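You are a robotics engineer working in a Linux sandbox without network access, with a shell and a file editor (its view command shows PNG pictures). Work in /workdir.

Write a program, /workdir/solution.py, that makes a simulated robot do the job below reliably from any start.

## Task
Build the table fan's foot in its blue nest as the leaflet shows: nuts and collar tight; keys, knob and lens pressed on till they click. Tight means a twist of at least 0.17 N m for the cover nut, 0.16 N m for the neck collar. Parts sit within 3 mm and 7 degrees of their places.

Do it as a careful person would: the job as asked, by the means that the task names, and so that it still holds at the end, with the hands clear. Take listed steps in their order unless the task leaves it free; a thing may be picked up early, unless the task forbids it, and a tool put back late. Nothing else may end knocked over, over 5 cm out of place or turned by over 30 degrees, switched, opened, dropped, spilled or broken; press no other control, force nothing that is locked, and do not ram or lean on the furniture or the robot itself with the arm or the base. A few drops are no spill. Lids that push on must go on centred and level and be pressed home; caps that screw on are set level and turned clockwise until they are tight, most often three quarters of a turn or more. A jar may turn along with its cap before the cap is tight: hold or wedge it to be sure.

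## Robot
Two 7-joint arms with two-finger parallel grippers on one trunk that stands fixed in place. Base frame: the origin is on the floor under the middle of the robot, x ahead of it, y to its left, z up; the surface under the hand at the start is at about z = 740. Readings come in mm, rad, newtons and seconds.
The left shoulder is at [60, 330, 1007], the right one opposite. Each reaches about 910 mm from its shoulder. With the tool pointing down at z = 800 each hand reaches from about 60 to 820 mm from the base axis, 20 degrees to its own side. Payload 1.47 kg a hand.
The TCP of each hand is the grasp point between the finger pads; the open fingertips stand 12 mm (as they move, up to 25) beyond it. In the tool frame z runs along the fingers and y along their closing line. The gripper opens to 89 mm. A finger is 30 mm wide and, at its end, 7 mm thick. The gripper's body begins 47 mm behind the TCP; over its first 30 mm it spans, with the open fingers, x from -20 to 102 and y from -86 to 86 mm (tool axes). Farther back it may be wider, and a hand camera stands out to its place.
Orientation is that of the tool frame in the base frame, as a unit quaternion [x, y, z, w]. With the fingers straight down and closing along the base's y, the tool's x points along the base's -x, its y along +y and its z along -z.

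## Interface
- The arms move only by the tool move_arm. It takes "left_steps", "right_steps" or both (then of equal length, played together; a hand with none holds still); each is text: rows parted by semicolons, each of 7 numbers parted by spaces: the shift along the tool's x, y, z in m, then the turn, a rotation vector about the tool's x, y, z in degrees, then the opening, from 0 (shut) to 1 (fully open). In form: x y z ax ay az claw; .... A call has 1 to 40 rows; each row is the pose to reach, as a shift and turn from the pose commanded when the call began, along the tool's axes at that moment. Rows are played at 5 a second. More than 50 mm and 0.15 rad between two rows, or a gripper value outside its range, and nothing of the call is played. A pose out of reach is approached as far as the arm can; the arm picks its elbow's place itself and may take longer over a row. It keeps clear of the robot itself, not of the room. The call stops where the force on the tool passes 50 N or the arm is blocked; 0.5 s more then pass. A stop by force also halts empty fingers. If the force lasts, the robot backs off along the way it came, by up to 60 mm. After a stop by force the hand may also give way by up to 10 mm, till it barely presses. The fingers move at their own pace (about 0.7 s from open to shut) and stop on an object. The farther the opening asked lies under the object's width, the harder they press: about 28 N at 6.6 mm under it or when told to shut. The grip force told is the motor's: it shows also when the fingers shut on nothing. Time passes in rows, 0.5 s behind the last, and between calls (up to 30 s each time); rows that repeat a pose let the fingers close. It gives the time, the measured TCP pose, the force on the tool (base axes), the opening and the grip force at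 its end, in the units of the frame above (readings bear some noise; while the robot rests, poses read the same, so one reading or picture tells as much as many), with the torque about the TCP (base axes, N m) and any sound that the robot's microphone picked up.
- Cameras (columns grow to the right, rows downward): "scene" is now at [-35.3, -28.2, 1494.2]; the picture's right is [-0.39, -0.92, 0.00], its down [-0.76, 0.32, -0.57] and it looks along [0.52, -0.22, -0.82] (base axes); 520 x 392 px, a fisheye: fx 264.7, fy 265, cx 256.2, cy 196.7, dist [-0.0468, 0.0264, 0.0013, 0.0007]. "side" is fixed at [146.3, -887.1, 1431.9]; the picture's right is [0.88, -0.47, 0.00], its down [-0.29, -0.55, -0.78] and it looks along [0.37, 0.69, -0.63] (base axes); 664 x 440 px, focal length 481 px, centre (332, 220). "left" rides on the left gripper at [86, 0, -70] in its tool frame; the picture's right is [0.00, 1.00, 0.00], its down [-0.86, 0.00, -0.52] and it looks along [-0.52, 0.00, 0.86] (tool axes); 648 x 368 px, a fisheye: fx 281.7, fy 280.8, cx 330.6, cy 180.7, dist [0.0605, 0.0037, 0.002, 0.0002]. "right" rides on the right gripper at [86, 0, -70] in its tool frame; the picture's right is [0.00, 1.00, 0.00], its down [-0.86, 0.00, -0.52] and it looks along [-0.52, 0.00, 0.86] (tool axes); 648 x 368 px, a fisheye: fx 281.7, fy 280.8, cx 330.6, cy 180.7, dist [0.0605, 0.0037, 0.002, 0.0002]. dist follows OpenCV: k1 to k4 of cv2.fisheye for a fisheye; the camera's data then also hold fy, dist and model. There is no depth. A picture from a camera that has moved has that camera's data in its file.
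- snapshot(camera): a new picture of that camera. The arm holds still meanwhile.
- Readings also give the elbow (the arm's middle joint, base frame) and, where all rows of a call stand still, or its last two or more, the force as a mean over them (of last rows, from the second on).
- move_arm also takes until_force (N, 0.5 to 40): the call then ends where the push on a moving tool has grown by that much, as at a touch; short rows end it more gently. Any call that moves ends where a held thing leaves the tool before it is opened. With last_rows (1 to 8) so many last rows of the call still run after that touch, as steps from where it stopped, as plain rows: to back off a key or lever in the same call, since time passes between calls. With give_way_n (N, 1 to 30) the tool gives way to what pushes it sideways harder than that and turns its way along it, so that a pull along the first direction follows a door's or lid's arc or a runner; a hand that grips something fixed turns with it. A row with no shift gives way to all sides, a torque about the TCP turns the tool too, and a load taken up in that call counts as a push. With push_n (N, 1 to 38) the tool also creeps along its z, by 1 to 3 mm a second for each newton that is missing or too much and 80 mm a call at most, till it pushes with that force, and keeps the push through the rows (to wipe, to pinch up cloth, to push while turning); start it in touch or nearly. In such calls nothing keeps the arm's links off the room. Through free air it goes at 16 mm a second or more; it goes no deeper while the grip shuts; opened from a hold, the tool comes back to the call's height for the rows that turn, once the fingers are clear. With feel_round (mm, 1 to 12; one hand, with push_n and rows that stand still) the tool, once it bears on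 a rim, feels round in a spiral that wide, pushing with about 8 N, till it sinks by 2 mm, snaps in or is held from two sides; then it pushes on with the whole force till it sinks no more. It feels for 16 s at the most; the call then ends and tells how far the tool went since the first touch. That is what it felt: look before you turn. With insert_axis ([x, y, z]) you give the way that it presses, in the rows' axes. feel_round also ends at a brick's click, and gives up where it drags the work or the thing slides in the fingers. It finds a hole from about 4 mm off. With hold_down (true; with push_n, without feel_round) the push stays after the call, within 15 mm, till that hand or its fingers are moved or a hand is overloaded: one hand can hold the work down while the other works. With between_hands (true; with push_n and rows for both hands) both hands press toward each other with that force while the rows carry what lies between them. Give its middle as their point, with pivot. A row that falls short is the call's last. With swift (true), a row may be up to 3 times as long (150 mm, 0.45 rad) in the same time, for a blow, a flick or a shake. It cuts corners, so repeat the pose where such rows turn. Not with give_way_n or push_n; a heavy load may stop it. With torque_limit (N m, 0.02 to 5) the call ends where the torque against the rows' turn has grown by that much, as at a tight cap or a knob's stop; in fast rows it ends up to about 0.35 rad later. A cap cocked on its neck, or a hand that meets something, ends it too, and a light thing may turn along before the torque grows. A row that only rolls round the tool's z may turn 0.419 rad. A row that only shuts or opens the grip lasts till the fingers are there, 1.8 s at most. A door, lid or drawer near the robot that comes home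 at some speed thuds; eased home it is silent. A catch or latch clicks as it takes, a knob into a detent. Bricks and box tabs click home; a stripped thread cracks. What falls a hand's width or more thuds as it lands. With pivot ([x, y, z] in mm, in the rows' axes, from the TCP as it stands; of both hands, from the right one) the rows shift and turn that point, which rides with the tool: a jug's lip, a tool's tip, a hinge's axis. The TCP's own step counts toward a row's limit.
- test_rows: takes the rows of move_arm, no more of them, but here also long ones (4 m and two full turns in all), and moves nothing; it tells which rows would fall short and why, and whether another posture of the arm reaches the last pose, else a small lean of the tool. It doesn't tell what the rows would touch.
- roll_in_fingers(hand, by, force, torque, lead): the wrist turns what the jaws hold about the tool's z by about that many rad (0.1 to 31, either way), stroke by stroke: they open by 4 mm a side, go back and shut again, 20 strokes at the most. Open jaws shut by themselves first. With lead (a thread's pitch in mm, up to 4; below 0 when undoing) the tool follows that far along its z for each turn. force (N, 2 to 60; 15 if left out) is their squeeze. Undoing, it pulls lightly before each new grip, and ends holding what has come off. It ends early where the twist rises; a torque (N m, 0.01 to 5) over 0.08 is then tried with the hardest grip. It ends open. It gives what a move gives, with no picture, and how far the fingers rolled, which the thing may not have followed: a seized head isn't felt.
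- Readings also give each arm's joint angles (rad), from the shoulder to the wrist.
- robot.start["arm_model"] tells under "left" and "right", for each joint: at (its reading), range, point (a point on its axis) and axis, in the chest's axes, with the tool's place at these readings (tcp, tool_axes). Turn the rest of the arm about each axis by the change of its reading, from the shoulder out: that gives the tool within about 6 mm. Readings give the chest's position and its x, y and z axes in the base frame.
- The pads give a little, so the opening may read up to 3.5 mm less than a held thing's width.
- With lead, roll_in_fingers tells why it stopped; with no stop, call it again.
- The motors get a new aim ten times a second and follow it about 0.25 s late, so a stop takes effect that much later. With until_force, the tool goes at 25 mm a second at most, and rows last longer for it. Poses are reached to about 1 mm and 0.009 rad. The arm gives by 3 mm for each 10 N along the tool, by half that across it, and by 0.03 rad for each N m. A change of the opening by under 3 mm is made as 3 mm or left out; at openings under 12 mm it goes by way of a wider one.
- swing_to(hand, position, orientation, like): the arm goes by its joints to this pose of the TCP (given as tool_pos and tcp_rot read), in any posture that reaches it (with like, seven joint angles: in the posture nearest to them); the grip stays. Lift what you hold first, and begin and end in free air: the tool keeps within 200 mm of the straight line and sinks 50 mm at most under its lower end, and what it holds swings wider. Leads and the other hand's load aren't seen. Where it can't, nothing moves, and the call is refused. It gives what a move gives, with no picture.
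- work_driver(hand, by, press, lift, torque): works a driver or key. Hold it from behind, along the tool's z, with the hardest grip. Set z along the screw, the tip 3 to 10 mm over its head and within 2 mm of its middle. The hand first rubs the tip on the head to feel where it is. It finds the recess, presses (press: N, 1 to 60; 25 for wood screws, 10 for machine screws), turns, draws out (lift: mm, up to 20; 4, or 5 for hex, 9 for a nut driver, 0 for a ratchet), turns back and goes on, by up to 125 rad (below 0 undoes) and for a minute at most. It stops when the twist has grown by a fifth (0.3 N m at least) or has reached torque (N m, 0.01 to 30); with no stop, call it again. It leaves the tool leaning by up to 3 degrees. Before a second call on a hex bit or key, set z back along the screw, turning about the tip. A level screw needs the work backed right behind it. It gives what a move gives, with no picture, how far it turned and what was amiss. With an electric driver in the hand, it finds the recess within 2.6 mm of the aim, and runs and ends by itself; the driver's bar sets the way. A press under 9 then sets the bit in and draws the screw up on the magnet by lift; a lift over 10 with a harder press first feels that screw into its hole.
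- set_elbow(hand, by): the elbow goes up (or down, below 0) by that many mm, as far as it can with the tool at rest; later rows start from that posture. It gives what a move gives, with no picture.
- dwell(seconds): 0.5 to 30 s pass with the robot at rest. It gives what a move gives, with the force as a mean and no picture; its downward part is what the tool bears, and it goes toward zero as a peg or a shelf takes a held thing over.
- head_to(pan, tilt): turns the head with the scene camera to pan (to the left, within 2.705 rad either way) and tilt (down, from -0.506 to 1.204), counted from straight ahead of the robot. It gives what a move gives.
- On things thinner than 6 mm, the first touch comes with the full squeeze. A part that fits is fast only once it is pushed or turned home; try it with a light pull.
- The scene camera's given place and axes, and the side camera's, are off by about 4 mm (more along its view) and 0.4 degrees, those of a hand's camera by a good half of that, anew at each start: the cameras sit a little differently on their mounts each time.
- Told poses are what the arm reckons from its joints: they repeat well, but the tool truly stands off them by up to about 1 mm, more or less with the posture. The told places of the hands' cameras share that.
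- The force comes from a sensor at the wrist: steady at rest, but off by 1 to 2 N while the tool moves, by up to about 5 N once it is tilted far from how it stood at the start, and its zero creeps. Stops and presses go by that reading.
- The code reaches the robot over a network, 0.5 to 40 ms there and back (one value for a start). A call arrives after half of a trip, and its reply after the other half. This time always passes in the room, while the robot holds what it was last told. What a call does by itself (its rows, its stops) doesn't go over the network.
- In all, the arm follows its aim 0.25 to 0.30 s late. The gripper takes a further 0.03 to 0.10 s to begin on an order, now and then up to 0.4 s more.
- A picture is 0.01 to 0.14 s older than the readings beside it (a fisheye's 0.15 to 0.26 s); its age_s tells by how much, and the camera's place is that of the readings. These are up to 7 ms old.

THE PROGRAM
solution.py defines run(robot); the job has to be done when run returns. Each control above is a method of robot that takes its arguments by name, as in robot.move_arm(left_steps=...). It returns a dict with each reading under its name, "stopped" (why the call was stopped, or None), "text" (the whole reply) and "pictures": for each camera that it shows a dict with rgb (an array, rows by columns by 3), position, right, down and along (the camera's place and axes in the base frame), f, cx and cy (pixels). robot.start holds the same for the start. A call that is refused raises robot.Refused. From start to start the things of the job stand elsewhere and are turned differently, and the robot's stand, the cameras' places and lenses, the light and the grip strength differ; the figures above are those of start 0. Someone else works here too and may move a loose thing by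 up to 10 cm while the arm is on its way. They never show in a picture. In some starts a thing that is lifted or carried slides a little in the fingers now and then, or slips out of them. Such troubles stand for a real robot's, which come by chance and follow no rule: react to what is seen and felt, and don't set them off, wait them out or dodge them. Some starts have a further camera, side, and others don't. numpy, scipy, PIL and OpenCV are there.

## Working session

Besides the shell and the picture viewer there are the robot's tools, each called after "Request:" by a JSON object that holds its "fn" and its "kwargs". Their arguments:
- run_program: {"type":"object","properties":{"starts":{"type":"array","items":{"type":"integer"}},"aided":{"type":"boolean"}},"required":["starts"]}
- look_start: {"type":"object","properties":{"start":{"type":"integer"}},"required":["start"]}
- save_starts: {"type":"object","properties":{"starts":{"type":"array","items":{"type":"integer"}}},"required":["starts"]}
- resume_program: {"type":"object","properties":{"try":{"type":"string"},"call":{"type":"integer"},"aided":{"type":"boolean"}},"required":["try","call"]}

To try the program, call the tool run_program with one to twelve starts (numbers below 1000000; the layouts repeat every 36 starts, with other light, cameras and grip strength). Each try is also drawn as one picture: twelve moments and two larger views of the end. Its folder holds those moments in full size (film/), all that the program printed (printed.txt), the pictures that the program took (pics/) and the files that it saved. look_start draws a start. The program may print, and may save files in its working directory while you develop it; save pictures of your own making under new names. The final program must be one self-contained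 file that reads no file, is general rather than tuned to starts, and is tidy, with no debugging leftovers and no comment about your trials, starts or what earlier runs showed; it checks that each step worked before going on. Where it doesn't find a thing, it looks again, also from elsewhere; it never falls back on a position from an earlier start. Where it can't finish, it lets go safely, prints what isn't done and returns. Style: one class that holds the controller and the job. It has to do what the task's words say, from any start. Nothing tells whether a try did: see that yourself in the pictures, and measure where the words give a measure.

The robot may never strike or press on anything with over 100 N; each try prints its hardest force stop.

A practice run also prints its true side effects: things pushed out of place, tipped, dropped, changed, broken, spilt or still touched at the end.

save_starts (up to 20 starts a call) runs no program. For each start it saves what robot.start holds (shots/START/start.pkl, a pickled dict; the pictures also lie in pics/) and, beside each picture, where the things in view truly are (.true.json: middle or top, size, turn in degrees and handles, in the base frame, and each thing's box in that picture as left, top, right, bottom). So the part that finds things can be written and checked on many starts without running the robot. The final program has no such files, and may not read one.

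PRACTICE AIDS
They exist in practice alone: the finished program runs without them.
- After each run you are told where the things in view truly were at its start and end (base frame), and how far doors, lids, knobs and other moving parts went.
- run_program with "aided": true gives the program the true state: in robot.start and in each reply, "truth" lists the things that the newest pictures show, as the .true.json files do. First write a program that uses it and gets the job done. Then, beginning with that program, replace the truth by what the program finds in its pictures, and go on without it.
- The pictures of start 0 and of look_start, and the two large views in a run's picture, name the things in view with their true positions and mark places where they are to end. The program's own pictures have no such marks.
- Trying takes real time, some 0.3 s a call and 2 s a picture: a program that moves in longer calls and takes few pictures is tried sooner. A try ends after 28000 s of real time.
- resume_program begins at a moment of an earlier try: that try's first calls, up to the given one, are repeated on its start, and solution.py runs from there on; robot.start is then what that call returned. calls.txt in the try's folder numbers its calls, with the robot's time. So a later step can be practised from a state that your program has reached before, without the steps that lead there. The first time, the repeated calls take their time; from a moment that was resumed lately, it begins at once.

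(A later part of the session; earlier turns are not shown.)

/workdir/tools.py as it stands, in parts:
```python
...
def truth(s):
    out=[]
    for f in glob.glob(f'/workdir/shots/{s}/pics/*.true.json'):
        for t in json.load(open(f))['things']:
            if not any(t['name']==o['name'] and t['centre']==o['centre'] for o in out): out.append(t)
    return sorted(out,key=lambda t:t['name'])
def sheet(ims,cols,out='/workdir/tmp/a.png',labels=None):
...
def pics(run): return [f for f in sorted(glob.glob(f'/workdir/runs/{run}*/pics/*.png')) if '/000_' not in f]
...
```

Request:
{"fn": "run_program", "kwargs": {"starts": [35,14]}}

```text
start 35: the program ran to its end; ended at 86 s after 59 calls; force stops 0; side effects: none; picture: runs/008_start35/film.png
truly, at the start (base frame, mm): iron weight middle [788.0, 189.0, 750.0], turned -56.0 degrees; iron weight middle [771.0, 319.0, 750.0], turned 29.0 degrees; run capacitor middle [503.0, -98.0, 756.0], turned -158.0 degrees; terminal block middle [652.0, 241.0, 749.0], turned 34.0 degrees; speed switch middle [809.0, -93.0, 764.0], turned -25.0 degrees; clockwork timer middle [731.0, 447.0, 766.0], turned 28.0 degrees; pilot lamp middle [728.0, 106.0, 763.0], turned 169.0 degrees; top cover middle [762.0, -365.0, 770.0], turned 126.0 degrees; trim ring middle [567.0, -362.0, 744.0], turned -73.0 degrees; neck tube middle [585.0, -187.0, 775.0], turned 71.0 degrees; cover nut middle [830.0, 8.0, 746.0], turned -55.0 degrees; cover nut middle [645.0, 176.0, 746.0], turned 160.0 degrees; piano key middle [733.0, -155.0, 747.0], turned 106.0 degrees; piano key middle [495.0, 275.0, 747.0], turned 28.0 degrees; piano key middle [579.0, 240.0, 747.0], turned 19.0 degrees; piano key middle [525.0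, 339.0, 747.0], turned -56.0 degrees
truly, at the end (base frame, mm): iron weight middle [788.0, 189.0, 750.0], turned -56.0 degrees; iron weight middle [771.0, 319.0, 750.0], turned 29.0 degrees; run capacitor middle [503.0, -98.0, 756.0], turned -158.0 degrees; terminal block middle [652.0, 241.0, 749.0], turned 34.0 degrees; speed switch middle [809.0, -93.0, 764.0], turned -25.0 degrees; clockwork timer middle [731.0, 447.0, 766.0], turned 28.0 degrees; pilot lamp middle [728.0, 106.0, 763.0], turned 169.0 degrees; top cover middle [762.0, -365.0, 770.0], turned 126.0 degrees; trim ring middle [567.0, -362.0, 744.0], turned -73.0 degrees; neck tube middle [585.0, -187.0, 775.0], turned 71.0 degrees; cover nut middle [830.0, 8.0, 746.0], turned -55.0 degrees; cover nut middle [645.0, 176.0, 746.0], turned 160.0 degrees; piano key middle [733.0, -155.0, 747.0], turned 106.0 degrees; piano key middle [495.0, 275.0, 747.0], turned 28.0 degrees; piano key middle [579.0, 240.0, 747.0], turned 19.0 degrees; piano key middle [525.0, 339.0, 747.0], turned -56.0 degrees
[631.49995422   7.5        740.           0.           0.         -90.        ]
left [634.89  -0.13 740.66   0.     0.   -89.68] 0.59 [635.1   -0.15 740.24   0.     0.   -89.97] 0.67 [ 2.63  0.76  0.48  0.1  -0.09 -0.15]
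right [634.74  -0.1  742.83   0.     0.   -89.84] 0.56 [634.65   0.13 741.14   0.     0.   -89.85] 0.7 [-2.98  0.21  4.95  0.03  0.12 -0.15]
real 82 cpu 1

start 14: the program ran to its end; ended at 87 s after 59 calls; force stops 0; side effects: none; picture: runs/008_start14/film.png
truly, at the start (base frame, mm): iron weight middle [771.0, 216.0, 750.0], turned -134.0 degrees; iron weight middle [780.0, 464.0, 750.0], turned 89.0 degrees; run capacitor middle [433.0, 457.0, 756.0], turned -163.0 degrees; terminal block middle [567.0, 464.0, 749.0], turned 100.0 degrees; speed switch middle [542.0, 354.0, 764.0], turned -86.0 degrees; clockwork timer middle [752.0, 323.0, 766.0], turned -142.0 degrees; pilot lamp middle [827.0, 484.0, 763.0], turned -68.0 degrees; top cover middle [642.0, -238.0, 770.0], turned -103.0 degrees; trim ring middle [489.0, -123.0, 744.0], turned 80.0 degrees; neck tube middle [782.0, -3.0, 775.0], turned 133.0 degrees; cover nut middle [455.0, 244.0, 746.0], turned -150.0 degrees; cover nut middle [636.0, 325.0, 746.0], turned -141.0 degrees; piano key middle [690.0, 219.0, 747.0], turned 91.0 degrees; piano key middle [578.0, -62.0, 747.0], turned 176.0 degrees; piano key middle [715.0, 29.0, 747.0], turned 157.0 degrees; piano key middle [436.0, 166.0, 747.0], turned -4.0 degrees
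truly, at the end (base frame, mm): iron weight middle [771.0, 216.0, 750.0], turned -134.0 degrees; iron weight middle [780.0, 464.0, 750.0], turned 89.0 degrees; run capacitor middle [433.0, 457.0, 756.0], turned -163.0 degrees; terminal block middle [567.0, 464.0, 749.0], turned 100.0 degrees; speed switch middle [542.0, 354.0, 764.0], turned -86.0 degrees; clockwork timer middle [752.0, 323.0, 766.0], turned -142.0 degrees; pilot lamp middle [827.0, 484.0, 763.0], turned -68.0 degrees; top cover middle [642.0, -238.0, 770.0], turned -103.0 degrees; trim ring middle [489.0, -123.0, 744.0], turned 80.0 degrees; neck tube middle [782.0, -3.0, 775.0], turned 133.0 degrees; cover nut middle [455.0, 244.0, 746.0], turned -150.0 degrees; cover nut middle [636.0, 325.0, 746.0], turned -141.0 degrees; piano key middle [690.0, 219.0, 747.0], turned 91.0 degrees; piano key middle [578.0, -62.0, 747.0], turned 176.0 degrees; piano key middle [715.0, 29.0, 747.0], turned 157.0 degrees; piano key middle [436.0, 166.0, 747.0], turned -4.0 degrees
[586.63710022  98.49911499 740.           0.           0.         -89.5379473 ]
left [585.02 100.22 741.42   0.     0.   -89.76] 0.54 [585.27 100.27 739.54   0.     0.   -89.84] 0.66 [ 0.41 -1.72  1.73  0.03  0.2  -0.21]
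right [584.98 100.03 739.74  -0.    -0.   -90.17] 0.54 [585.1  100.24 740.04   0.     0.   -89.81] 0.66 [-1.39 -1.44 -2.82  0.07  0.11 -0.02]
real 82 cpu 1
```

```bash
cd /workdir && ls && cat mk.sh && wc -l src/*.py
```

```text
base.py
fitlib.py
geo.py
lib.py
m1.py
m2.py
m3.py
m4.py
m5.py
m6.py
mk.sh
pics
runs
shots
solution.py
src
start0
tmp
tools.py
#!/bin/bash
# mk.sh [final] [extra file]: builds lib.py and solution.py from src/
cd /workdir; cat src/[a-e]_*.py > lib.py
if [ "$1" = final ]; then cp lib.py solution.py; else cat lib.py src/z_debug.py $1 > solution.py; fi
python3 -c "import ast;ast.parse(open('solution.py').read())"
  163 src/a_geometry.py
   82 src/b_models.py
  126 src/c_vision.py
  120 src/e_job.py
   26 src/z_debug.py
  517 total
```

```bash
cd /workdir && cat src/a_geometry.py src/b_models.py src/c_vision.py
```

```text
"""Builds the table fan's foot in its nest, in the order of the leaflet.

Lengths are in mm and angles in degrees; poses are 4 x 4 matrices. Things are modelled as sets of
upright prisms, found by their colours and measured by fitting their edges to the pictures of the
hand cameras, which are first calibrated on the nest.
"""
from types import SimpleNamespace as Record

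import cv2
import numpy as np
from scipy.spatial.transform import Rotation


# ---------------------------------------------------------------------------------------- frames

def twist(move):
    """The pose of a shift (three numbers) and a rotation vector (three more)."""
    pose = np.eye(4)
    pose[:3, 3] = move[:3]
    pose[:3, :3] = cv2.Rodrigues(np.radians(np.array(move[3:6], float)))[0]
    return pose


def untwist(pose):
    return np.r_[pose[:3, 3], Rotation.from_matrix(pose[:3, :3]).as_rotvec(degrees=True)]


def frame(x=0.0, y=0.0, z=0.0, yaw=0.0):
    return twist([x, y, z, 0, 0, yaw])


def tool_frame(position, heading, lean=0.0):
    """Fingers down, the camera's side toward heading, the fingertips leant toward that side."""
    return frame(*position, heading) @ np.diag([1.0, -1, -1, 1]) @ twist([0, 0, 0, 0, lean, 0])


def at_height(pose, z):
    return frame(z=z - pose[2, 3]) @ pose


def carry(pose, points):
    return np.asarray(points, float) @ pose[:3, :3].T + pose[:3, 3]


def yaw_of(pose):
    return np.degrees(np.arctan2(pose[1, 0], pose[0, 0]))


def wrap(angle, period=360):
    return (angle + period / 2) % period - period / 2


def apart(a, b):
    """The level distance between two poses."""
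    return np.hypot(*(a[:2, 3] - b[:2, 3]))


inverse = np.linalg.inv


# ---------------------------------------------------------------------------------------- shapes

LIGHTER, DARKER = (0.6, 0.6, 0.6), (-0.6, -0.6, -0.6)
REDDER, LESS_RED, BLUER = (1, 0, 0), (-1, 0, 0), (0, -0.7, 1.2)


def box(length, width, foot, top, at=(0, 0), corner=0, hole=False, edges='tfs', step=(0, 0, 0)):
    """An upright prism, or a hole of that form.

    edges names those that show in pictures: the top's, the foot's and the sides'. step is the way
    in which the colour changes inward over them, where that is known.
    """
    return Record(half=np.array([length, width]) / 2, foot=foot, top=top, at=np.array(at, float),
                  corner=corner, hole=hole, edges=edges, step=step)


def disc(diameter, foot, top, **more):
    return box(diameter, diameter, foot, top, corner=diameter / 2, **more)


def bore(diameter, foot, top, step=DARKER, **more):
    return disc(diameter, foot, top, hole=True, edges='t', step=step, **more)


def side_distance(prism, points):
    """How far points lie outside the prism's outline; below zero within it."""
    d = np.abs(points[..., :2] - prism.at) - prism.half + prism.corner
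    return (np.hypot(np.maximum(d[..., 0], 0), np.maximum(d[..., 1], 0))
            + np.minimum(np.maximum(d[..., 0], d[..., 1]), 0) - prism.corner)


def within(shape, points, skin=0.15):
    inside = np.zeros(points.shape[:-1], bool)
    z = points[..., 2]
    for prism in shape:
        grown = skin if prism.hole else -skin
        hit = (z > prism.foot - skin) & (z < prism.top + grown)
        hit[hit] = side_distance(prism, points[hit]) < grown
        inside = inside & ~hit if prism.hole else inside | hit
    return inside


def outline(prism, gap):
    """Points round the prism and the outward normals there."""
    points, normals = [], []
    core = prism.half - prism.corner
    for k, sign in enumerate(([1, 1], [-1, 1], [-1, -1], [1, -1])):
        if prism.corner > 1.5:
            count = int(np.ceil(prism.corner * np.pi / 2 / gap))
            angle = (k + (np.arange(count) + 0.5) / count) * np.pi / 2
            normals.append(np.c_[np.cos(angle), np.sin(angle)])
            points.append(core * sign + prism.corner * normals[-1])
        reach = core[k % 2] - 0.75
        if reach > 0:
            normal = np.array([[0, 1], [-1, 0], [0, -1], [1, 0]][k])
            along = np.linspace(-reach, reach, int(2 * reach / gap) + 2)
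            points.append(normal * prism.half + along[:, None] * np.abs(normal[::-1]))
            normals.append(np.tile(normal, (len(along), 1)))
    return np.vstack(points) + prism.at, np.vstack(normals)


def edges_of(shape, eye, gap):
    """Rows of a point on an edge, the edge's direction there and the colour step over it."""
    rows = []

    def add(xy, z, direction, step):
        count = max(np.size(z), len(np.atleast_2d(xy)))
        rows.append(np.hstack([np.broadcast_to(xy, (count, 2)), np.broadcast_to(z, count)[:, None],
                               np.broadcast_to(direction, (count, 3)), np.tile(step, (count, 1))]))

    for prism in shape:
        xy, normal = outline(prism, gap)
        tangent = np.c_[-normal[:, 1], normal[:, 0], np.zeros(len(xy))]
        if 't' in prism.edges:
            add(xy, prism.top, tangent, prism.step)
        if 'f' in prism.edges:
            add(xy, prism.foot, -tangent, prism.step)
        if 's' in prism.edges:
            view = eye[:2] - prism.at
            if (prism.half == prism.corner).all():
                spread = np.arccos(min(1, prism.corner / np.hypot(*view)))
                angle = np.arctan2(view[1], view[0]) + np.array([spread, -spread])
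                corners = prism.corner * np.c_[np.cos(angle), np.sin(angle)]
            else:
                corners = (prism.half - 0.3 * prism.corner) * [[1, 1], [-1, 1], [-1, -1], [1, -1]]
            for corner in corners:
                up = np.sign(corner[1] * view[0] - corner[0] * view[1])
                add(corner + prism.at, np.arange(prism.foot + 1.5, prism.top - 1, gap), (0, 0, up),
                    prism.step)
    return np.vstack(rows)


def in_sight(points, eye, things):
    """Which points none of the things, pairs of a shape and its pose, hides from the eye."""
    way = eye - points
    way /= np.linalg.norm(way, axis=1)[:, None]
    depths = np.r_[np.geomspace(0.8, 12, 9), np.arange(16, 190, 4.5)]
    probes = points[:, None] + way[:, None] * depths[:, None]
    free = np.ones(len(points), bool)
    for shape, pose in things:
        free[free] = ~within(shape, carry(inverse(pose), probes[free])).any(1)
    return free


# ------------------------------------------------------------------------------------- the robot

HANDS = ('left', 'right')
SHOULDER = {'left': np.array([60.0, 330, 1007]), 'right': np.array([60.0, -330, 1007])}
CAMERA = np.array([86.0, 0, -70])   # in the tool frame
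FULL_OPENING = 89.0
MOST_SWING = 155                    # of the camera's side from straight outward: the wrist's range


def azimuth(hand, position):
    return np.degrees(np.arctan2(position[1] - SHOULDER[hand][1], position[0] - SHOULDER[hand][0]))


def swing_of(hand, tool):
    return wrap(yaw_of(tool) - azimuth(hand, tool[:3, 3]))


def spare_reach(hand, tool):
    """How much farther the arm could stretch in this pose."""
    wrist = tool[:3, 3] - 246.7 * tool[:3, 2] - SHOULDER[hand]
    along = wrist @ tool[:3, 2]
    return 649 - np.hypot(along, np.linalg.norm(wrist - along * tool[:3, 2]) - 76)


def reaches(hand, tool):
    return spare_reach(hand, tool) > 7 and abs(swing_of(hand, tool)) < MOST_SWING


def tip_depth(opening):
    """How far the fingertips stand beyond the TCP: their links swing on an arc."""
    return np.sqrt(55 ** 2 - (opening / 2 - 9) ** 2) - 29.8


def finger_shape(opening, margin=0.0):
    """The two fingers with their links, in the tool frame."""
    tip = tip_depth(opening)
    return [box(width + 2 * margin, thickness + 2 * margin, tip - upper, tip - lower + margin,
                at=(0, side * (opening + thickness) / 2), edges='')
            for side in (1, -1)
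            for width, thickness, lower, upper in ((30, 7, 0, 17), (32, 13, 16, 41),
                                                   (38, 22, 40, 53), (38, 36, 52, 76))]


def hand_points(opening):
    """Points on the hand's surface in the tool frame: fingers, body and camera."""
    body = [box(122, 172, -77, -47, at=(41, 0)), box(170, 120, -160, -75, at=(35, 0))]
    points = []
    for prism, gap in [(p, 4) for p in finger_shape(opening)] + [(p, 12) for p in body]:
        xy = outline(prism, gap)[0]
        points += [np.c_[xy, np.full(len(xy), z)] for z in np.linspace(prism.foot, prism.top, 3)]
    return np.vstack(points)


# ------------------------------------------------------------------------------------ the things
# The nest's frame lies on the bench under its middle: x to the right and y to the rear, as the
# leaflet draws it. A part's frame lies under the middle of its foot.

PLATE, DECK = 16.0, 54.0            # the tops of the base plate and of the fitted cover
STUDS = ((-68, 36), (68, 36))
LAMP_AT, TIMER_AT, SWITCH_AT, NECK_AT = (8, -4), (62, -36), (-34, -42), (0, 38)
CAPACITOR_AT, TERMINAL_AT = (0, 38), (-52, -6)
LAMP_SEAT_TOP = 28.0
STEMS = (-33, -11, 11, 33)


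def fence(length, width, at):
    return [box(length + 6.7, width + 6.7, PLATE, 24, at=at, edges='t', step=LIGHTER),
            box(length + 2.5, width + 2.5, PLATE, 24, at=at, hole=True, edges='t', step=DARKER)]


NEST = [box(246, 165, 0, 9, edges=''),
        box(224.8, 165, 0, 15, edges='t', step=(0, 0, 1.2)),
        box(199.8, 139.6, 0, 15.2, corner=10, edges='t', step=(0.8, 0, -1))]
BASE = (NEST + fence(38, 20, CAPACITOR_AT) + fence(36, 14, TERMINAL_AT) + fence(92, 24, SWITCH_AT)
        + fence(40, 40, TIMER_AT)
        + [disc(19.2, PLATE, LAMP_SEAT_TOP, at=LAMP_AT, edges='t', step=LIGHTER),
           bore(13, PLATE, LAMP_SEAT_TOP, at=LAMP_AT)]
        + [disc(6, PLATE, 63.5, at=at, edges='') for at in STUDS]
        + [disc(6.4, 9, 10, at=(x, y), edges='t', step=REDDER)
           for x in (-121, 121) for y in (-77, 77)])


# -------------------------------------------------------------------------------------- pictures

def make_view(picture, tool=None, opening=FULL_OPENING):
    """A picture with its camera; for a hand's camera also the tool's pose and its fingers."""
    u, _, v = np.linalg.svd(np.array([picture['right'], picture['down'], picture['along']]).T)
    pose = np.eye(4)
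    pose[:3, :3], pose[:3, 3] = u @ v, picture['position']
    return Record(colour=cv2.GaussianBlur(picture['rgb'].astype(np.float32), (0, 0), 0.7),
                  pose=pose, tool=tool, opening=opening,
                  focal=np.array([picture['f'], picture['fy']]),
                  centre=np.array([picture['cx'], picture['cy']]), dist=np.array(picture['dist']))


def remounted(view, mount):
    return Record(**{**vars(view), 'pose': view.pose @ mount})


def project(view, points):
    q = (points - view.pose[:3, 3]) @ view.pose[:3, :3]
    radius = np.hypot(q[..., 0], q[..., 1]) + 1e-9
    angle = np.arctan2(radius, q[..., 2])
    bent = angle * np.polyval([*view.dist[::-1], 1], angle * angle)
    return q[..., :2] * (bent / radius)[..., None] * view.focal + view.centre


def in_picture(view, pixels):
    rows, columns = view.colour.shape[:2]
    last = rows - (3 if view.tool is None else 32)
    return ((pixels[..., 1] > 2) & (pixels[..., 1] < last)
            & (np.linalg.norm(pixels - view.centre, axis=-1) < 0.46 * columns))


def sample(image, pixels):
    pixels = pixels.astype(np.float32)
    return cv2.remap(image, pixels[..., 0], pixels[..., 1], cv2.INTER_LINEAR)


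def level_grid(middle, half, z, gap):
    """Points of a level plane; the columns run along x and the rows along y."""
    x, y = (m + np.arange(-int(h / gap), int(h / gap) + 1) * gap for m, h in zip(middle, half))
    return np.dstack([*np.meshgrid(x, y), np.full((len(y), len(x)), z)])


def find_edges(view, pixels, normals, steps, reach):
    """Along each normal, the offset and the strength of the best edge within reach."""
    along = np.arange(-reach - 1, reach + 1.01, 0.5)
    lines = pixels[:, None] + along[:, None] * normals[:, None]
    beside = (normals[:, ::-1] * [-1.2, 1.2])[:, None]
    profile = sum(sample(view.colour, lines + k * beside) for k in (-1, 0, 1)) / 3
    change = profile[:, 2:] - profile[:, :-2]
    slope = np.where(steps.any(1)[:, None], np.maximum((change * steps[:, None]).sum(2), 0),
                     np.linalg.norm(change, axis=2))
    before, here, after = slope[:, :-2], slope[:, 1:-1], slope[:, 2:]
    peaks = here * ((here > before) & (here >= after))
    best = np.arange(len(pixels)), (peaks * np.exp(-2 * (along[2:-2] / reach) ** 2)).argmax(1)
    bend = np.minimum(before[best] - 2 * here[best] + after[best], -1e-6)
    shift = np.clip(0.25 * (before[best] - after[best]) / bend, -0.25, 0.25)
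    return along[2:-2][best[1]] + shift, peaks[best]


def fit(views, shape, pose, slack, searches=(4, 2.5, 2), others=(), mount_slack=(0,) * 6, gap=1.5):
    """Moves a shape, and the camera on its mount, till the shape's edges lie on those in the views.

    slack and mount_slack tell how far each of the six freedoms is likely to be off, searches how
    many pixels wide each round looks, and others what may hide the shape. The result's match is
    the share of the edge points that found an edge at their place.
    """
    slack = np.array([*slack, *mount_slack], float)
    free = np.flatnonzero(slack)
    move = np.zeros(12)
    seen = []
    for view in views:
        eye = view.pose[:3, 3]
        rows = edges_of(shape, carry(inverse(pose), eye), gap)
        rows = rows[in_picture(view, project(view, carry(pose, rows[:, :3])))]
        things = [(shape, pose), (finger_shape(view.opening, 0.8), view.tool), *others]
        rows = rows[in_sight(carry(pose, rows[:, :3]), eye, things)]
        if len(rows):
            seen.append((view, rows))
    if not seen:
        return Record(pose=pose, move=move[:6], mount=np.eye(4), match=0.0, points=0)

    def pixels_at(move, nudge=0.0):
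        placed, mount = pose @ twist(move[:6]), twist(move[6:])
        return [project(remounted(view, mount), carry(placed, rows[:, :3] + nudge * rows[:, 3:6]))
                for view, rows in seen]

    for reach in (*searches, 2):
        pixels, normals, offsets, weights = pixels_at(move), [], [], []
        for (view, rows), here, ahead in zip(seen, pixels, pixels_at(move, 0.1)):
            way = ahead - here
            normals.append(way[:, ::-1] * [1, -1] / (np.linalg.norm(way, axis=1)[:, None] + 1e-9))
            offset, strength = find_edges(view, here, normals[-1], rows[:, 6:], reach)
            offsets.append(offset)
            weights.append(np.clip((strength - 1.5) / 8, 0, 1))
        pixels, normals = np.vstack(pixels), np.vstack(normals)
        offsets, weights = np.hstack(offsets), np.hstack(weights)
        slopes = np.array([((np.vstack(pixels_at(move + 0.01 * np.eye(12)[k])) - pixels)
                            * normals).sum(1) / 0.01 for k in free]).T
        step = np.zeros(len(free))
        for scale in (0.8, 0.5, 0.3, 0.2, 0.2):
            trust = weights / (1 + ((offsets - slopes @ step) / (scale * reach)) ** 2)
            step = np.linalg.solve(slopes.T @ (slopes * trust[:, None]) + np.diag(slack[free] ** -2),
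                                   slopes.T @ (trust * offsets) - move[free] / slack[free] ** 2)
        move[free] += step
    on_edge = np.sqrt(weights) * np.exp(-((offsets - slopes @ step) / 1.0) ** 2)
    return Record(pose=pose @ twist(move[:6]), move=move[:6], mount=twist(move[6:]),
                  match=on_edge.mean(), points=len(on_edge))


def find_nest(view, z):
    """The pose of the blue frame in a view that shows the whole of it, or None."""
    gap = 1.5
    grid = level_grid((600, 0), (400, 500), z + 12, gap)
    pixels = project(view, grid)
    red, green, blue = cv2.split(sample(view.colour, pixels))
    mask = (blue > 1.25 * green) & (blue > 1.4 * red) & (blue > 35) & in_picture(view, pixels)
    mask = cv2.morphologyEx(mask.astype(np.uint8), cv2.MORPH_CLOSE, np.ones((3, 3)))
    for contour in cv2.findContours(mask, cv2.RETR_EXTERNAL, cv2.CHAIN_APPROX_SIMPLE)[0]:
        middle, size, angle = cv2.minAreaRect(contour)
        if abs(max(size) * gap - 250) < 30 and abs(min(size) * gap - 172) < 25:
            yaw = angle if size[0] > size[1] else angle + 90
            return frame(*(grid[0, 0, :2] + gap * np.array(middle)), z, wrap(yaw + 90, 180) - 90)
    return None
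```

```bash
cd /workdir && cat src/e_job.py src/z_debug.py tools.py; nproc; free -g
```

```text
# --------------------------------------------------------------------------------------- the job

class FanFootBuilder:
    """Controls the two arms and does the job."""

    def __init__(self, robot):
        self.robot = robot
        self.state = robot.start
        self.opening = {hand: robot.start[f'{hand}_grip_width'] for hand in HANDS}
        self.mount = {hand: np.eye(4) for hand in HANDS}
        self.nest = {}
        self.active = None

    def tool(self, hand):
        pose = np.eye(4)
        pose[:3, :3] = Rotation.from_quat(self.state[f'{hand}_tcp_rot']).as_matrix()
        pose[:3, 3] = self.state[f'{hand}_tool_pos']
        return pose

    def width(self, hand):
        return self.state[f'{hand}_grip_width']

    def play(self, hand, moves, **options):
        """Plays rows of shifts and turns in the tool's axes."""
        claw = np.clip(self.opening[hand] / FULL_OPENING, 0, 1)
        rows = [[*np.divide(move[:3], 1000), *move[3:], claw] for move in moves]
        text = ';'.join(' '.join(f'{number:.5f}' for number in row) for row in rows)
        self.state = self.robot.move_arm(**{f'{hand}_steps': text}, **options)
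        return self.state['stopped']

    def move(self, hand, goal, pace=40.0, rest=0, **options):
        """Goes straight to a pose, turning the way round that the wrist allows."""
        while True:
            start = self.tool(hand)
            a, b = (azimuth(hand, p[:3, 3]) + swing_of(hand, p) for p in (start, goal))
            level = frame(yaw=-a) @ start
            tilt = untwist(inverse(level) @ frame(yaw=-b) @ goal)[3:]
            shift = goal[:3, 3] - start[:3, 3]
            count = int(max(np.linalg.norm(shift) / pace, (abs(b - a) + np.linalg.norm(tilt)) / 8)) + 1
            moves = []
            for share in np.arange(1, count + 1) / count:
                pose = frame(yaw=a + share * (b - a)) @ level @ twist([0, 0, 0, *share * tilt])
                pose[:3, 3] = start[:3, 3] + share * shift
                moves.append(untwist(inverse(start) @ pose))
            if count + rest <= 40:
                return self.play(hand, moves + moves[-1:] * rest, **options)
            if self.play(hand, moves[:min(40, count // 2)], **options):
                return self.state['stopped']

    def swing(self, hand, goal):
        """Goes to a pose by the joints, into the posture with the elbow straight up."""
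        side = 1 if hand == 'left' else -1
        like = [-side * np.radians(azimuth(hand, goal[:3, 3])), 0, 0, 2, 0, 1,
                side * np.radians(swing_of(hand, goal))]
        self.state = self.robot.swing_to(
            hand=hand, position=goal[:3, 3].tolist(), like=like,
            orientation=Rotation.from_matrix(goal[:3, :3]).as_quat().tolist())

    def park(self, hand):
        position = [380, 1.6 * SHOULDER[hand][1], 1020]
        self.swing(hand, tool_frame(position, azimuth(hand, position)))

    def picture(self, hand):
        picture = self.robot.snapshot(camera=hand)['pictures'][hand]
        return remounted(make_view(picture, self.tool(hand), self.width(hand)), self.mount[hand])

    def picture_from(self, hand, eye, heading, lean=0.0):
        tool = tool_frame((0, 0, 0), heading, lean)
        tool[:3, 3] = eye - carry(tool, CAMERA)
        self.move(hand, tool, rest=3)
        return self.picture(hand)

    def calibrate(self, hand, nest):
        """Finds the nest as this arm reckons it, and how the camera sits on its mount."""
        views = []
        outward = azimuth(hand, nest[:3, 3])
        self.opening[hand] = FULL_OPENING
        for swing, out, back in ((-100, -10, 70), (0, -70, 70), (0, 40, 70), (100, -10, 70), (140, -70, 50)):
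            eye = carry(frame(*nest[:3, 3], outward) @ frame(out, 0, 200, swing), [back, 0, 0])
            views.append(self.picture_from(hand, eye, outward + swing))
        loose = dict(slack=(10, 10, 2, 0, 0, 5), mount_slack=(2, 2, 2, 0.3, 0.3, 0.3), gap=3)
        first = fit(views, NEST, nest, searches=(16, 12, 8, 5), **loose)
        nest = first.pose
        seat = carry(nest, [*LAMP_AT, LAMP_SEAT_TOP + tip_depth(0)])
        touch = tool_frame(seat, outward + 90)
        self.opening[hand] = 0
        self.move(hand, frame(z=70) @ touch)
        self.move(hand, frame(z=7) @ touch, rest=1)
        self.move(hand, frame(z=-8) @ touch, pace=1, until_force=3)
        nest = frame(z=self.tool(hand)[2, 3] - seat[2]) @ nest
        self.move(hand, frame(z=70) @ touch)
        views = [remounted(view, first.mount) for view in views]
        second = fit(views, BASE, nest, **{**loose, 'slack': (10, 10, 0, 0, 0, 5)}, searches=(6, 4, 3, 2))
        self.mount[hand], self.nest[hand] = first.mount @ second.mount, second.pose
        print(hand, untwist(first.pose).round(2), round(first.match, 2), untwist(second.pose).round(2), round(second.match, 2), untwist(self.mount[hand]).round(2))

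    def survey(self, hand):
        side = 1 if hand == 'left' else -1
        x, y, z = self.nest[hand][:3, 3]
        self.opening[hand] = FULL_OPENING
        stations = ((-30, 10), (50, 22), (80, 36))
        return [self.picture_from(hand, np.array([x + ahead, y + side * aside, z + 310]), 0, lean)
                for aside, row in ((140, stations), (390, stations[::-1])) for ahead, lean in row]

    def build(self):
        for hand in HANDS:
            self.park(hand)
        self.robot.head_to(pan=0, tilt=0.95)
        self.robot.dwell(seconds=0.5)
        nest = find_nest(make_view(self.robot.snapshot(camera='scene')['pictures']['scene']), 740)
        print(untwist(nest))
        for hand in HANDS:
            self.calibrate(hand, nest)
            self.views = self.survey(hand)
            self.park(hand)


def run(robot):
    FanFootBuilder(robot).build()


import pickle as _pickle, time as _time
np.set_printoptions(suppress=True, linewidth=200)
_log = []
_picture, _play = FanFootBuilder.picture, FanFootBuilder.play
def _pic(self, hand):
    import sys
    v = _picture(self, hand)
    f = sys._getframe(1); names = []
    while f and len(names) < 4:
        names.append(f.f_code.co_name); f = f.f_back
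    _log.append(dict({k: x for k, x in vars(v).items() if k != 'colour'}, hand=hand, where=names, time=self.state['time_s'], step=getattr(self, '_step', None), held=getattr(self, '_held', None)))
    return v
def _pl(self, hand, moves, **o):
    r = _play(self, hand, moves, **o)
    for l in self.state['text'].split('\n'):
        if not l.startswith(('time_s', 'left_', 'right_', 'chest', 'head pan', 'left joints', 'right joints')) and 'as much as was asked' not in l: print('   >>', self.state['time_s'], l[:330])
    return r
FanFootBuilder.picture, FanFootBuilder.play = _pic, _pl
def run(robot):
    b = FanFootBuilder(robot); t = _time.time()
    try:
        b.build()
    finally:
        _pickle.dump(dict(log=_log, nest=b.nest, mount=b.mount), open('log.pkl', 'wb')); print('real', round(_time.time() - t), 'cpu', round(_time.process_time()))
import json,glob,pickle,numpy as np,cv2
from PIL import Image
def truth(s):
    out=[]
    for f in glob.glob(f'/workdir/shots/{s}/pics/*.true.json'):
        for t in json.load(open(f))['things']:
            if not any(t['name']==o['name'] and t['centre']==o['centre'] for o in out): out.append(t)
    return sorted(out,key=lambda t:t['name'])
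def sheet(ims,cols,out='/workdir/tmp/a.png',labels=None):
    ims=[np.array(m) for m in ims]; h=max(m.shape[0] for m in ims); w=max(m.shape[1] for m in ims)
    W=np.zeros((h*((len(ims)+cols-1)//cols),w*cols,3),np.uint8)
    for i,m in enumerate(ims):
        if m.ndim==2: m=np.dstack([m]*3)
        m=np.ascontiguousarray(m.clip(0,255).astype(np.uint8))
        if labels: cv2.putText(m,str(labels[i]),(3,13),0,.45,(255,255,0),1,cv2.LINE_AA)
        W[h*(i//cols):h*(i//cols)+m.shape[0],w*(i%cols):w*(i%cols)+m.shape[1]]=m
    Image.fromarray(W).save(out)
def pics(run): return [f for f in sorted(glob.glob(f'/workdir/runs/{run}*/pics/*.png')) if '/000_' not in f]
def gam(m,g=.6): return (255*(np.asarray(m)/255.)**g).astype(np.uint8)
2
               total        used        free      shared  buff/cache   available
Mem:               3           0           3           0           0           3
Swap:              0           0           0
```

```bash
cd /workdir && ls runs/008_start35 runs/008_start35/pics | head -80; cat runs/008_start35/printed.txt; python3 -c "
from tools import *
for t in truth(35): print({k:v for k,v in t.items() if k not in ('box',)})
"; python3 -c "
from tools import *
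P=pics('008_start35'); print(len(P))
ims=[Image.open(p) for p in P]
sheet([ims[i] for i in list(range(6,12))],2,'tmp/a.png',labels=list(range(6,12)))
sheet([ims[i] for i in list(range(17,23))],2,'tmp/b.png',labels=list(range(17,23)))
"
```

```text
runs/008_start35:
calls.txt
film
film.png
log.pkl
pics
printed.txt
solution.py

runs/008_start35/pics:
000_left.json
000_left.png
000_right.json
000_right.png
000_scene.json
000_scene.png
000_side.json
000_side.png
006_scene.json
006_scene.png
009_left.json
009_left.png
011_left.json
011_left.png
014_left.json
014_left.png
016_left.json
016_left.png
019_left.json
019_left.png
026_left.json
026_left.png
029_left.json
029_left.png
031_left.json
031_left.png
033_left.json
033_left.png
036_left.json
036_left.png
038_left.json
038_left.png
042_right.json
042_right.png
044_right.json
044_right.png
047_right.json
047_right.png
049_right.json
049_right.png
052_right.json
052_right.png
060_right.json
060_right.png
062_right.json
062_right.png
064_right.json
064_right.png
067_right.json
067_right.png
069_right.json
069_right.png
071_right.json
071_right.png
[631.49995422   7.5        740.           0.           0.         -90.        ]
left [634.89  -0.13 740.66   0.     0.   -89.68] 0.59 [635.1   -0.15 740.24   0.     0.   -89.97] 0.67 [ 2.63  0.76  0.48  0.1  -0.09 -0.15]
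right [634.74  -0.1  742.83   0.     0.   -89.84] 0.56 [634.65   0.13 741.14   0.     0.   -89.85] 0.7 [-2.98  0.21  4.95  0.03  0.12 -0.15]
real 82 cpu 1
{'name': 'clockwork timer', 'centre': [731.0, 447.0, 766.0], 'size': [40.0, 40.0, 52.0], 'yaw': 28.0, 'tilt': 0, 'foot_top_z': [740.0, 792.0]}
{'name': 'cover nut', 'centre': [830.0, 8.0, 746.0], 'size': [23.0, 23.0, 12.0], 'yaw': -55.0, 'tilt': 0, 'foot_top_z': [740.0, 752.0]}
{'name': 'cover nut', 'centre': [645.0, 176.0, 746.0], 'size': [23.0, 23.0, 12.0], 'yaw': 160.0, 'tilt': 0, 'foot_top_z': [740.0, 752.0]}
{'name': 'iron weight', 'centre': [788.0, 189.0, 750.0], 'size': [46.0, 46.0, 20.0], 'yaw': -56.0, 'tilt': 0, 'foot_top_z': [740.0, 760.0]}
{'name': 'iron weight', 'centre': [771.0, 319.0, 750.0], 'size': [46.0, 46.0, 20.0], 'yaw': 29.0, 'tilt': 0, 'foot_top_z': [740.0, 760.0]}
{'name': 'neck tube', 'centre': [585.0, -187.0, 775.0], 'size': [25.0, 25.0, 70.0], 'yaw': 71.0, 'tilt': 0, 'foot_top_z': [740.0, 810.0]}
{'name': 'piano key', 'centre': [733.0, -155.0, 747.0], 'size': [19.0, 24.0, 14.0], 'yaw': 106.0, 'tilt': 0, 'foot_top_z': [740.0, 754.0]}
{'name': 'piano key', 'centre': [495.0, 275.0, 747.0], 'size': [19.0, 24.0, 14.0], 'yaw': 28.0, 'tilt': 0, 'foot_top_z': [740.0, 754.0]}
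{'name': 'piano key', 'centre': [579.0, 240.0, 747.0], 'size': [19.0, 24.0, 14.0], 'yaw': 19.0, 'tilt': 0, 'foot_top_z': [740.0, 754.0]}
{'name': 'piano key', 'centre': [525.0, 339.0, 747.0], 'size': [19.0, 24.0, 14.0], 'yaw': -56.0, 'tilt': 0, 'foot_top_z': [740.0, 754.0]}
{'name': 'pilot lamp', 'centre': [728.0, 106.0, 763.0], 'size': [12.0, 12.0, 46.0], 'yaw': 169.0, 'tilt': 0, 'foot_top_z': [740.0, 786.0]}
{'name': 'run capacitor', 'centre': [503.0, -98.0, 756.0], 'size': [38.0, 20.0, 32.0], 'yaw': -158.0, 'tilt': 0, 'foot_top_z': [740.0, 772.0]}
{'name': 'speed switch', 'centre': [809.0, -93.0, 764.0], 'size': [92.0, 24.0, 48.0], 'yaw': -25.0, 'tilt': 0, 'foot_top_z': [740.0, 787.0]}
{'name': 'terminal block', 'centre': [652.0, 241.0, 749.0], 'size': [36.0, 14.0, 18.0], 'yaw': 34.0, 'tilt': 0, 'foot_top_z': [740.0, 758.0]}
{'name': 'top cover', 'centre': [762.0, -365.0, 770.0], 'size': [200.0, 140.0, 60.0], 'yaw': 126.0, 'tilt': 0, 'foot_top_z': [740.0, 800.0]}
{'name': 'trim ring', 'centre': [567.0, -362.0, 744.0], 'size': [43.0, 43.0, 8.0], 'yaw': -73.0, 'tilt': 0, 'foot_top_z': [740.0, 748.0]}
23
```

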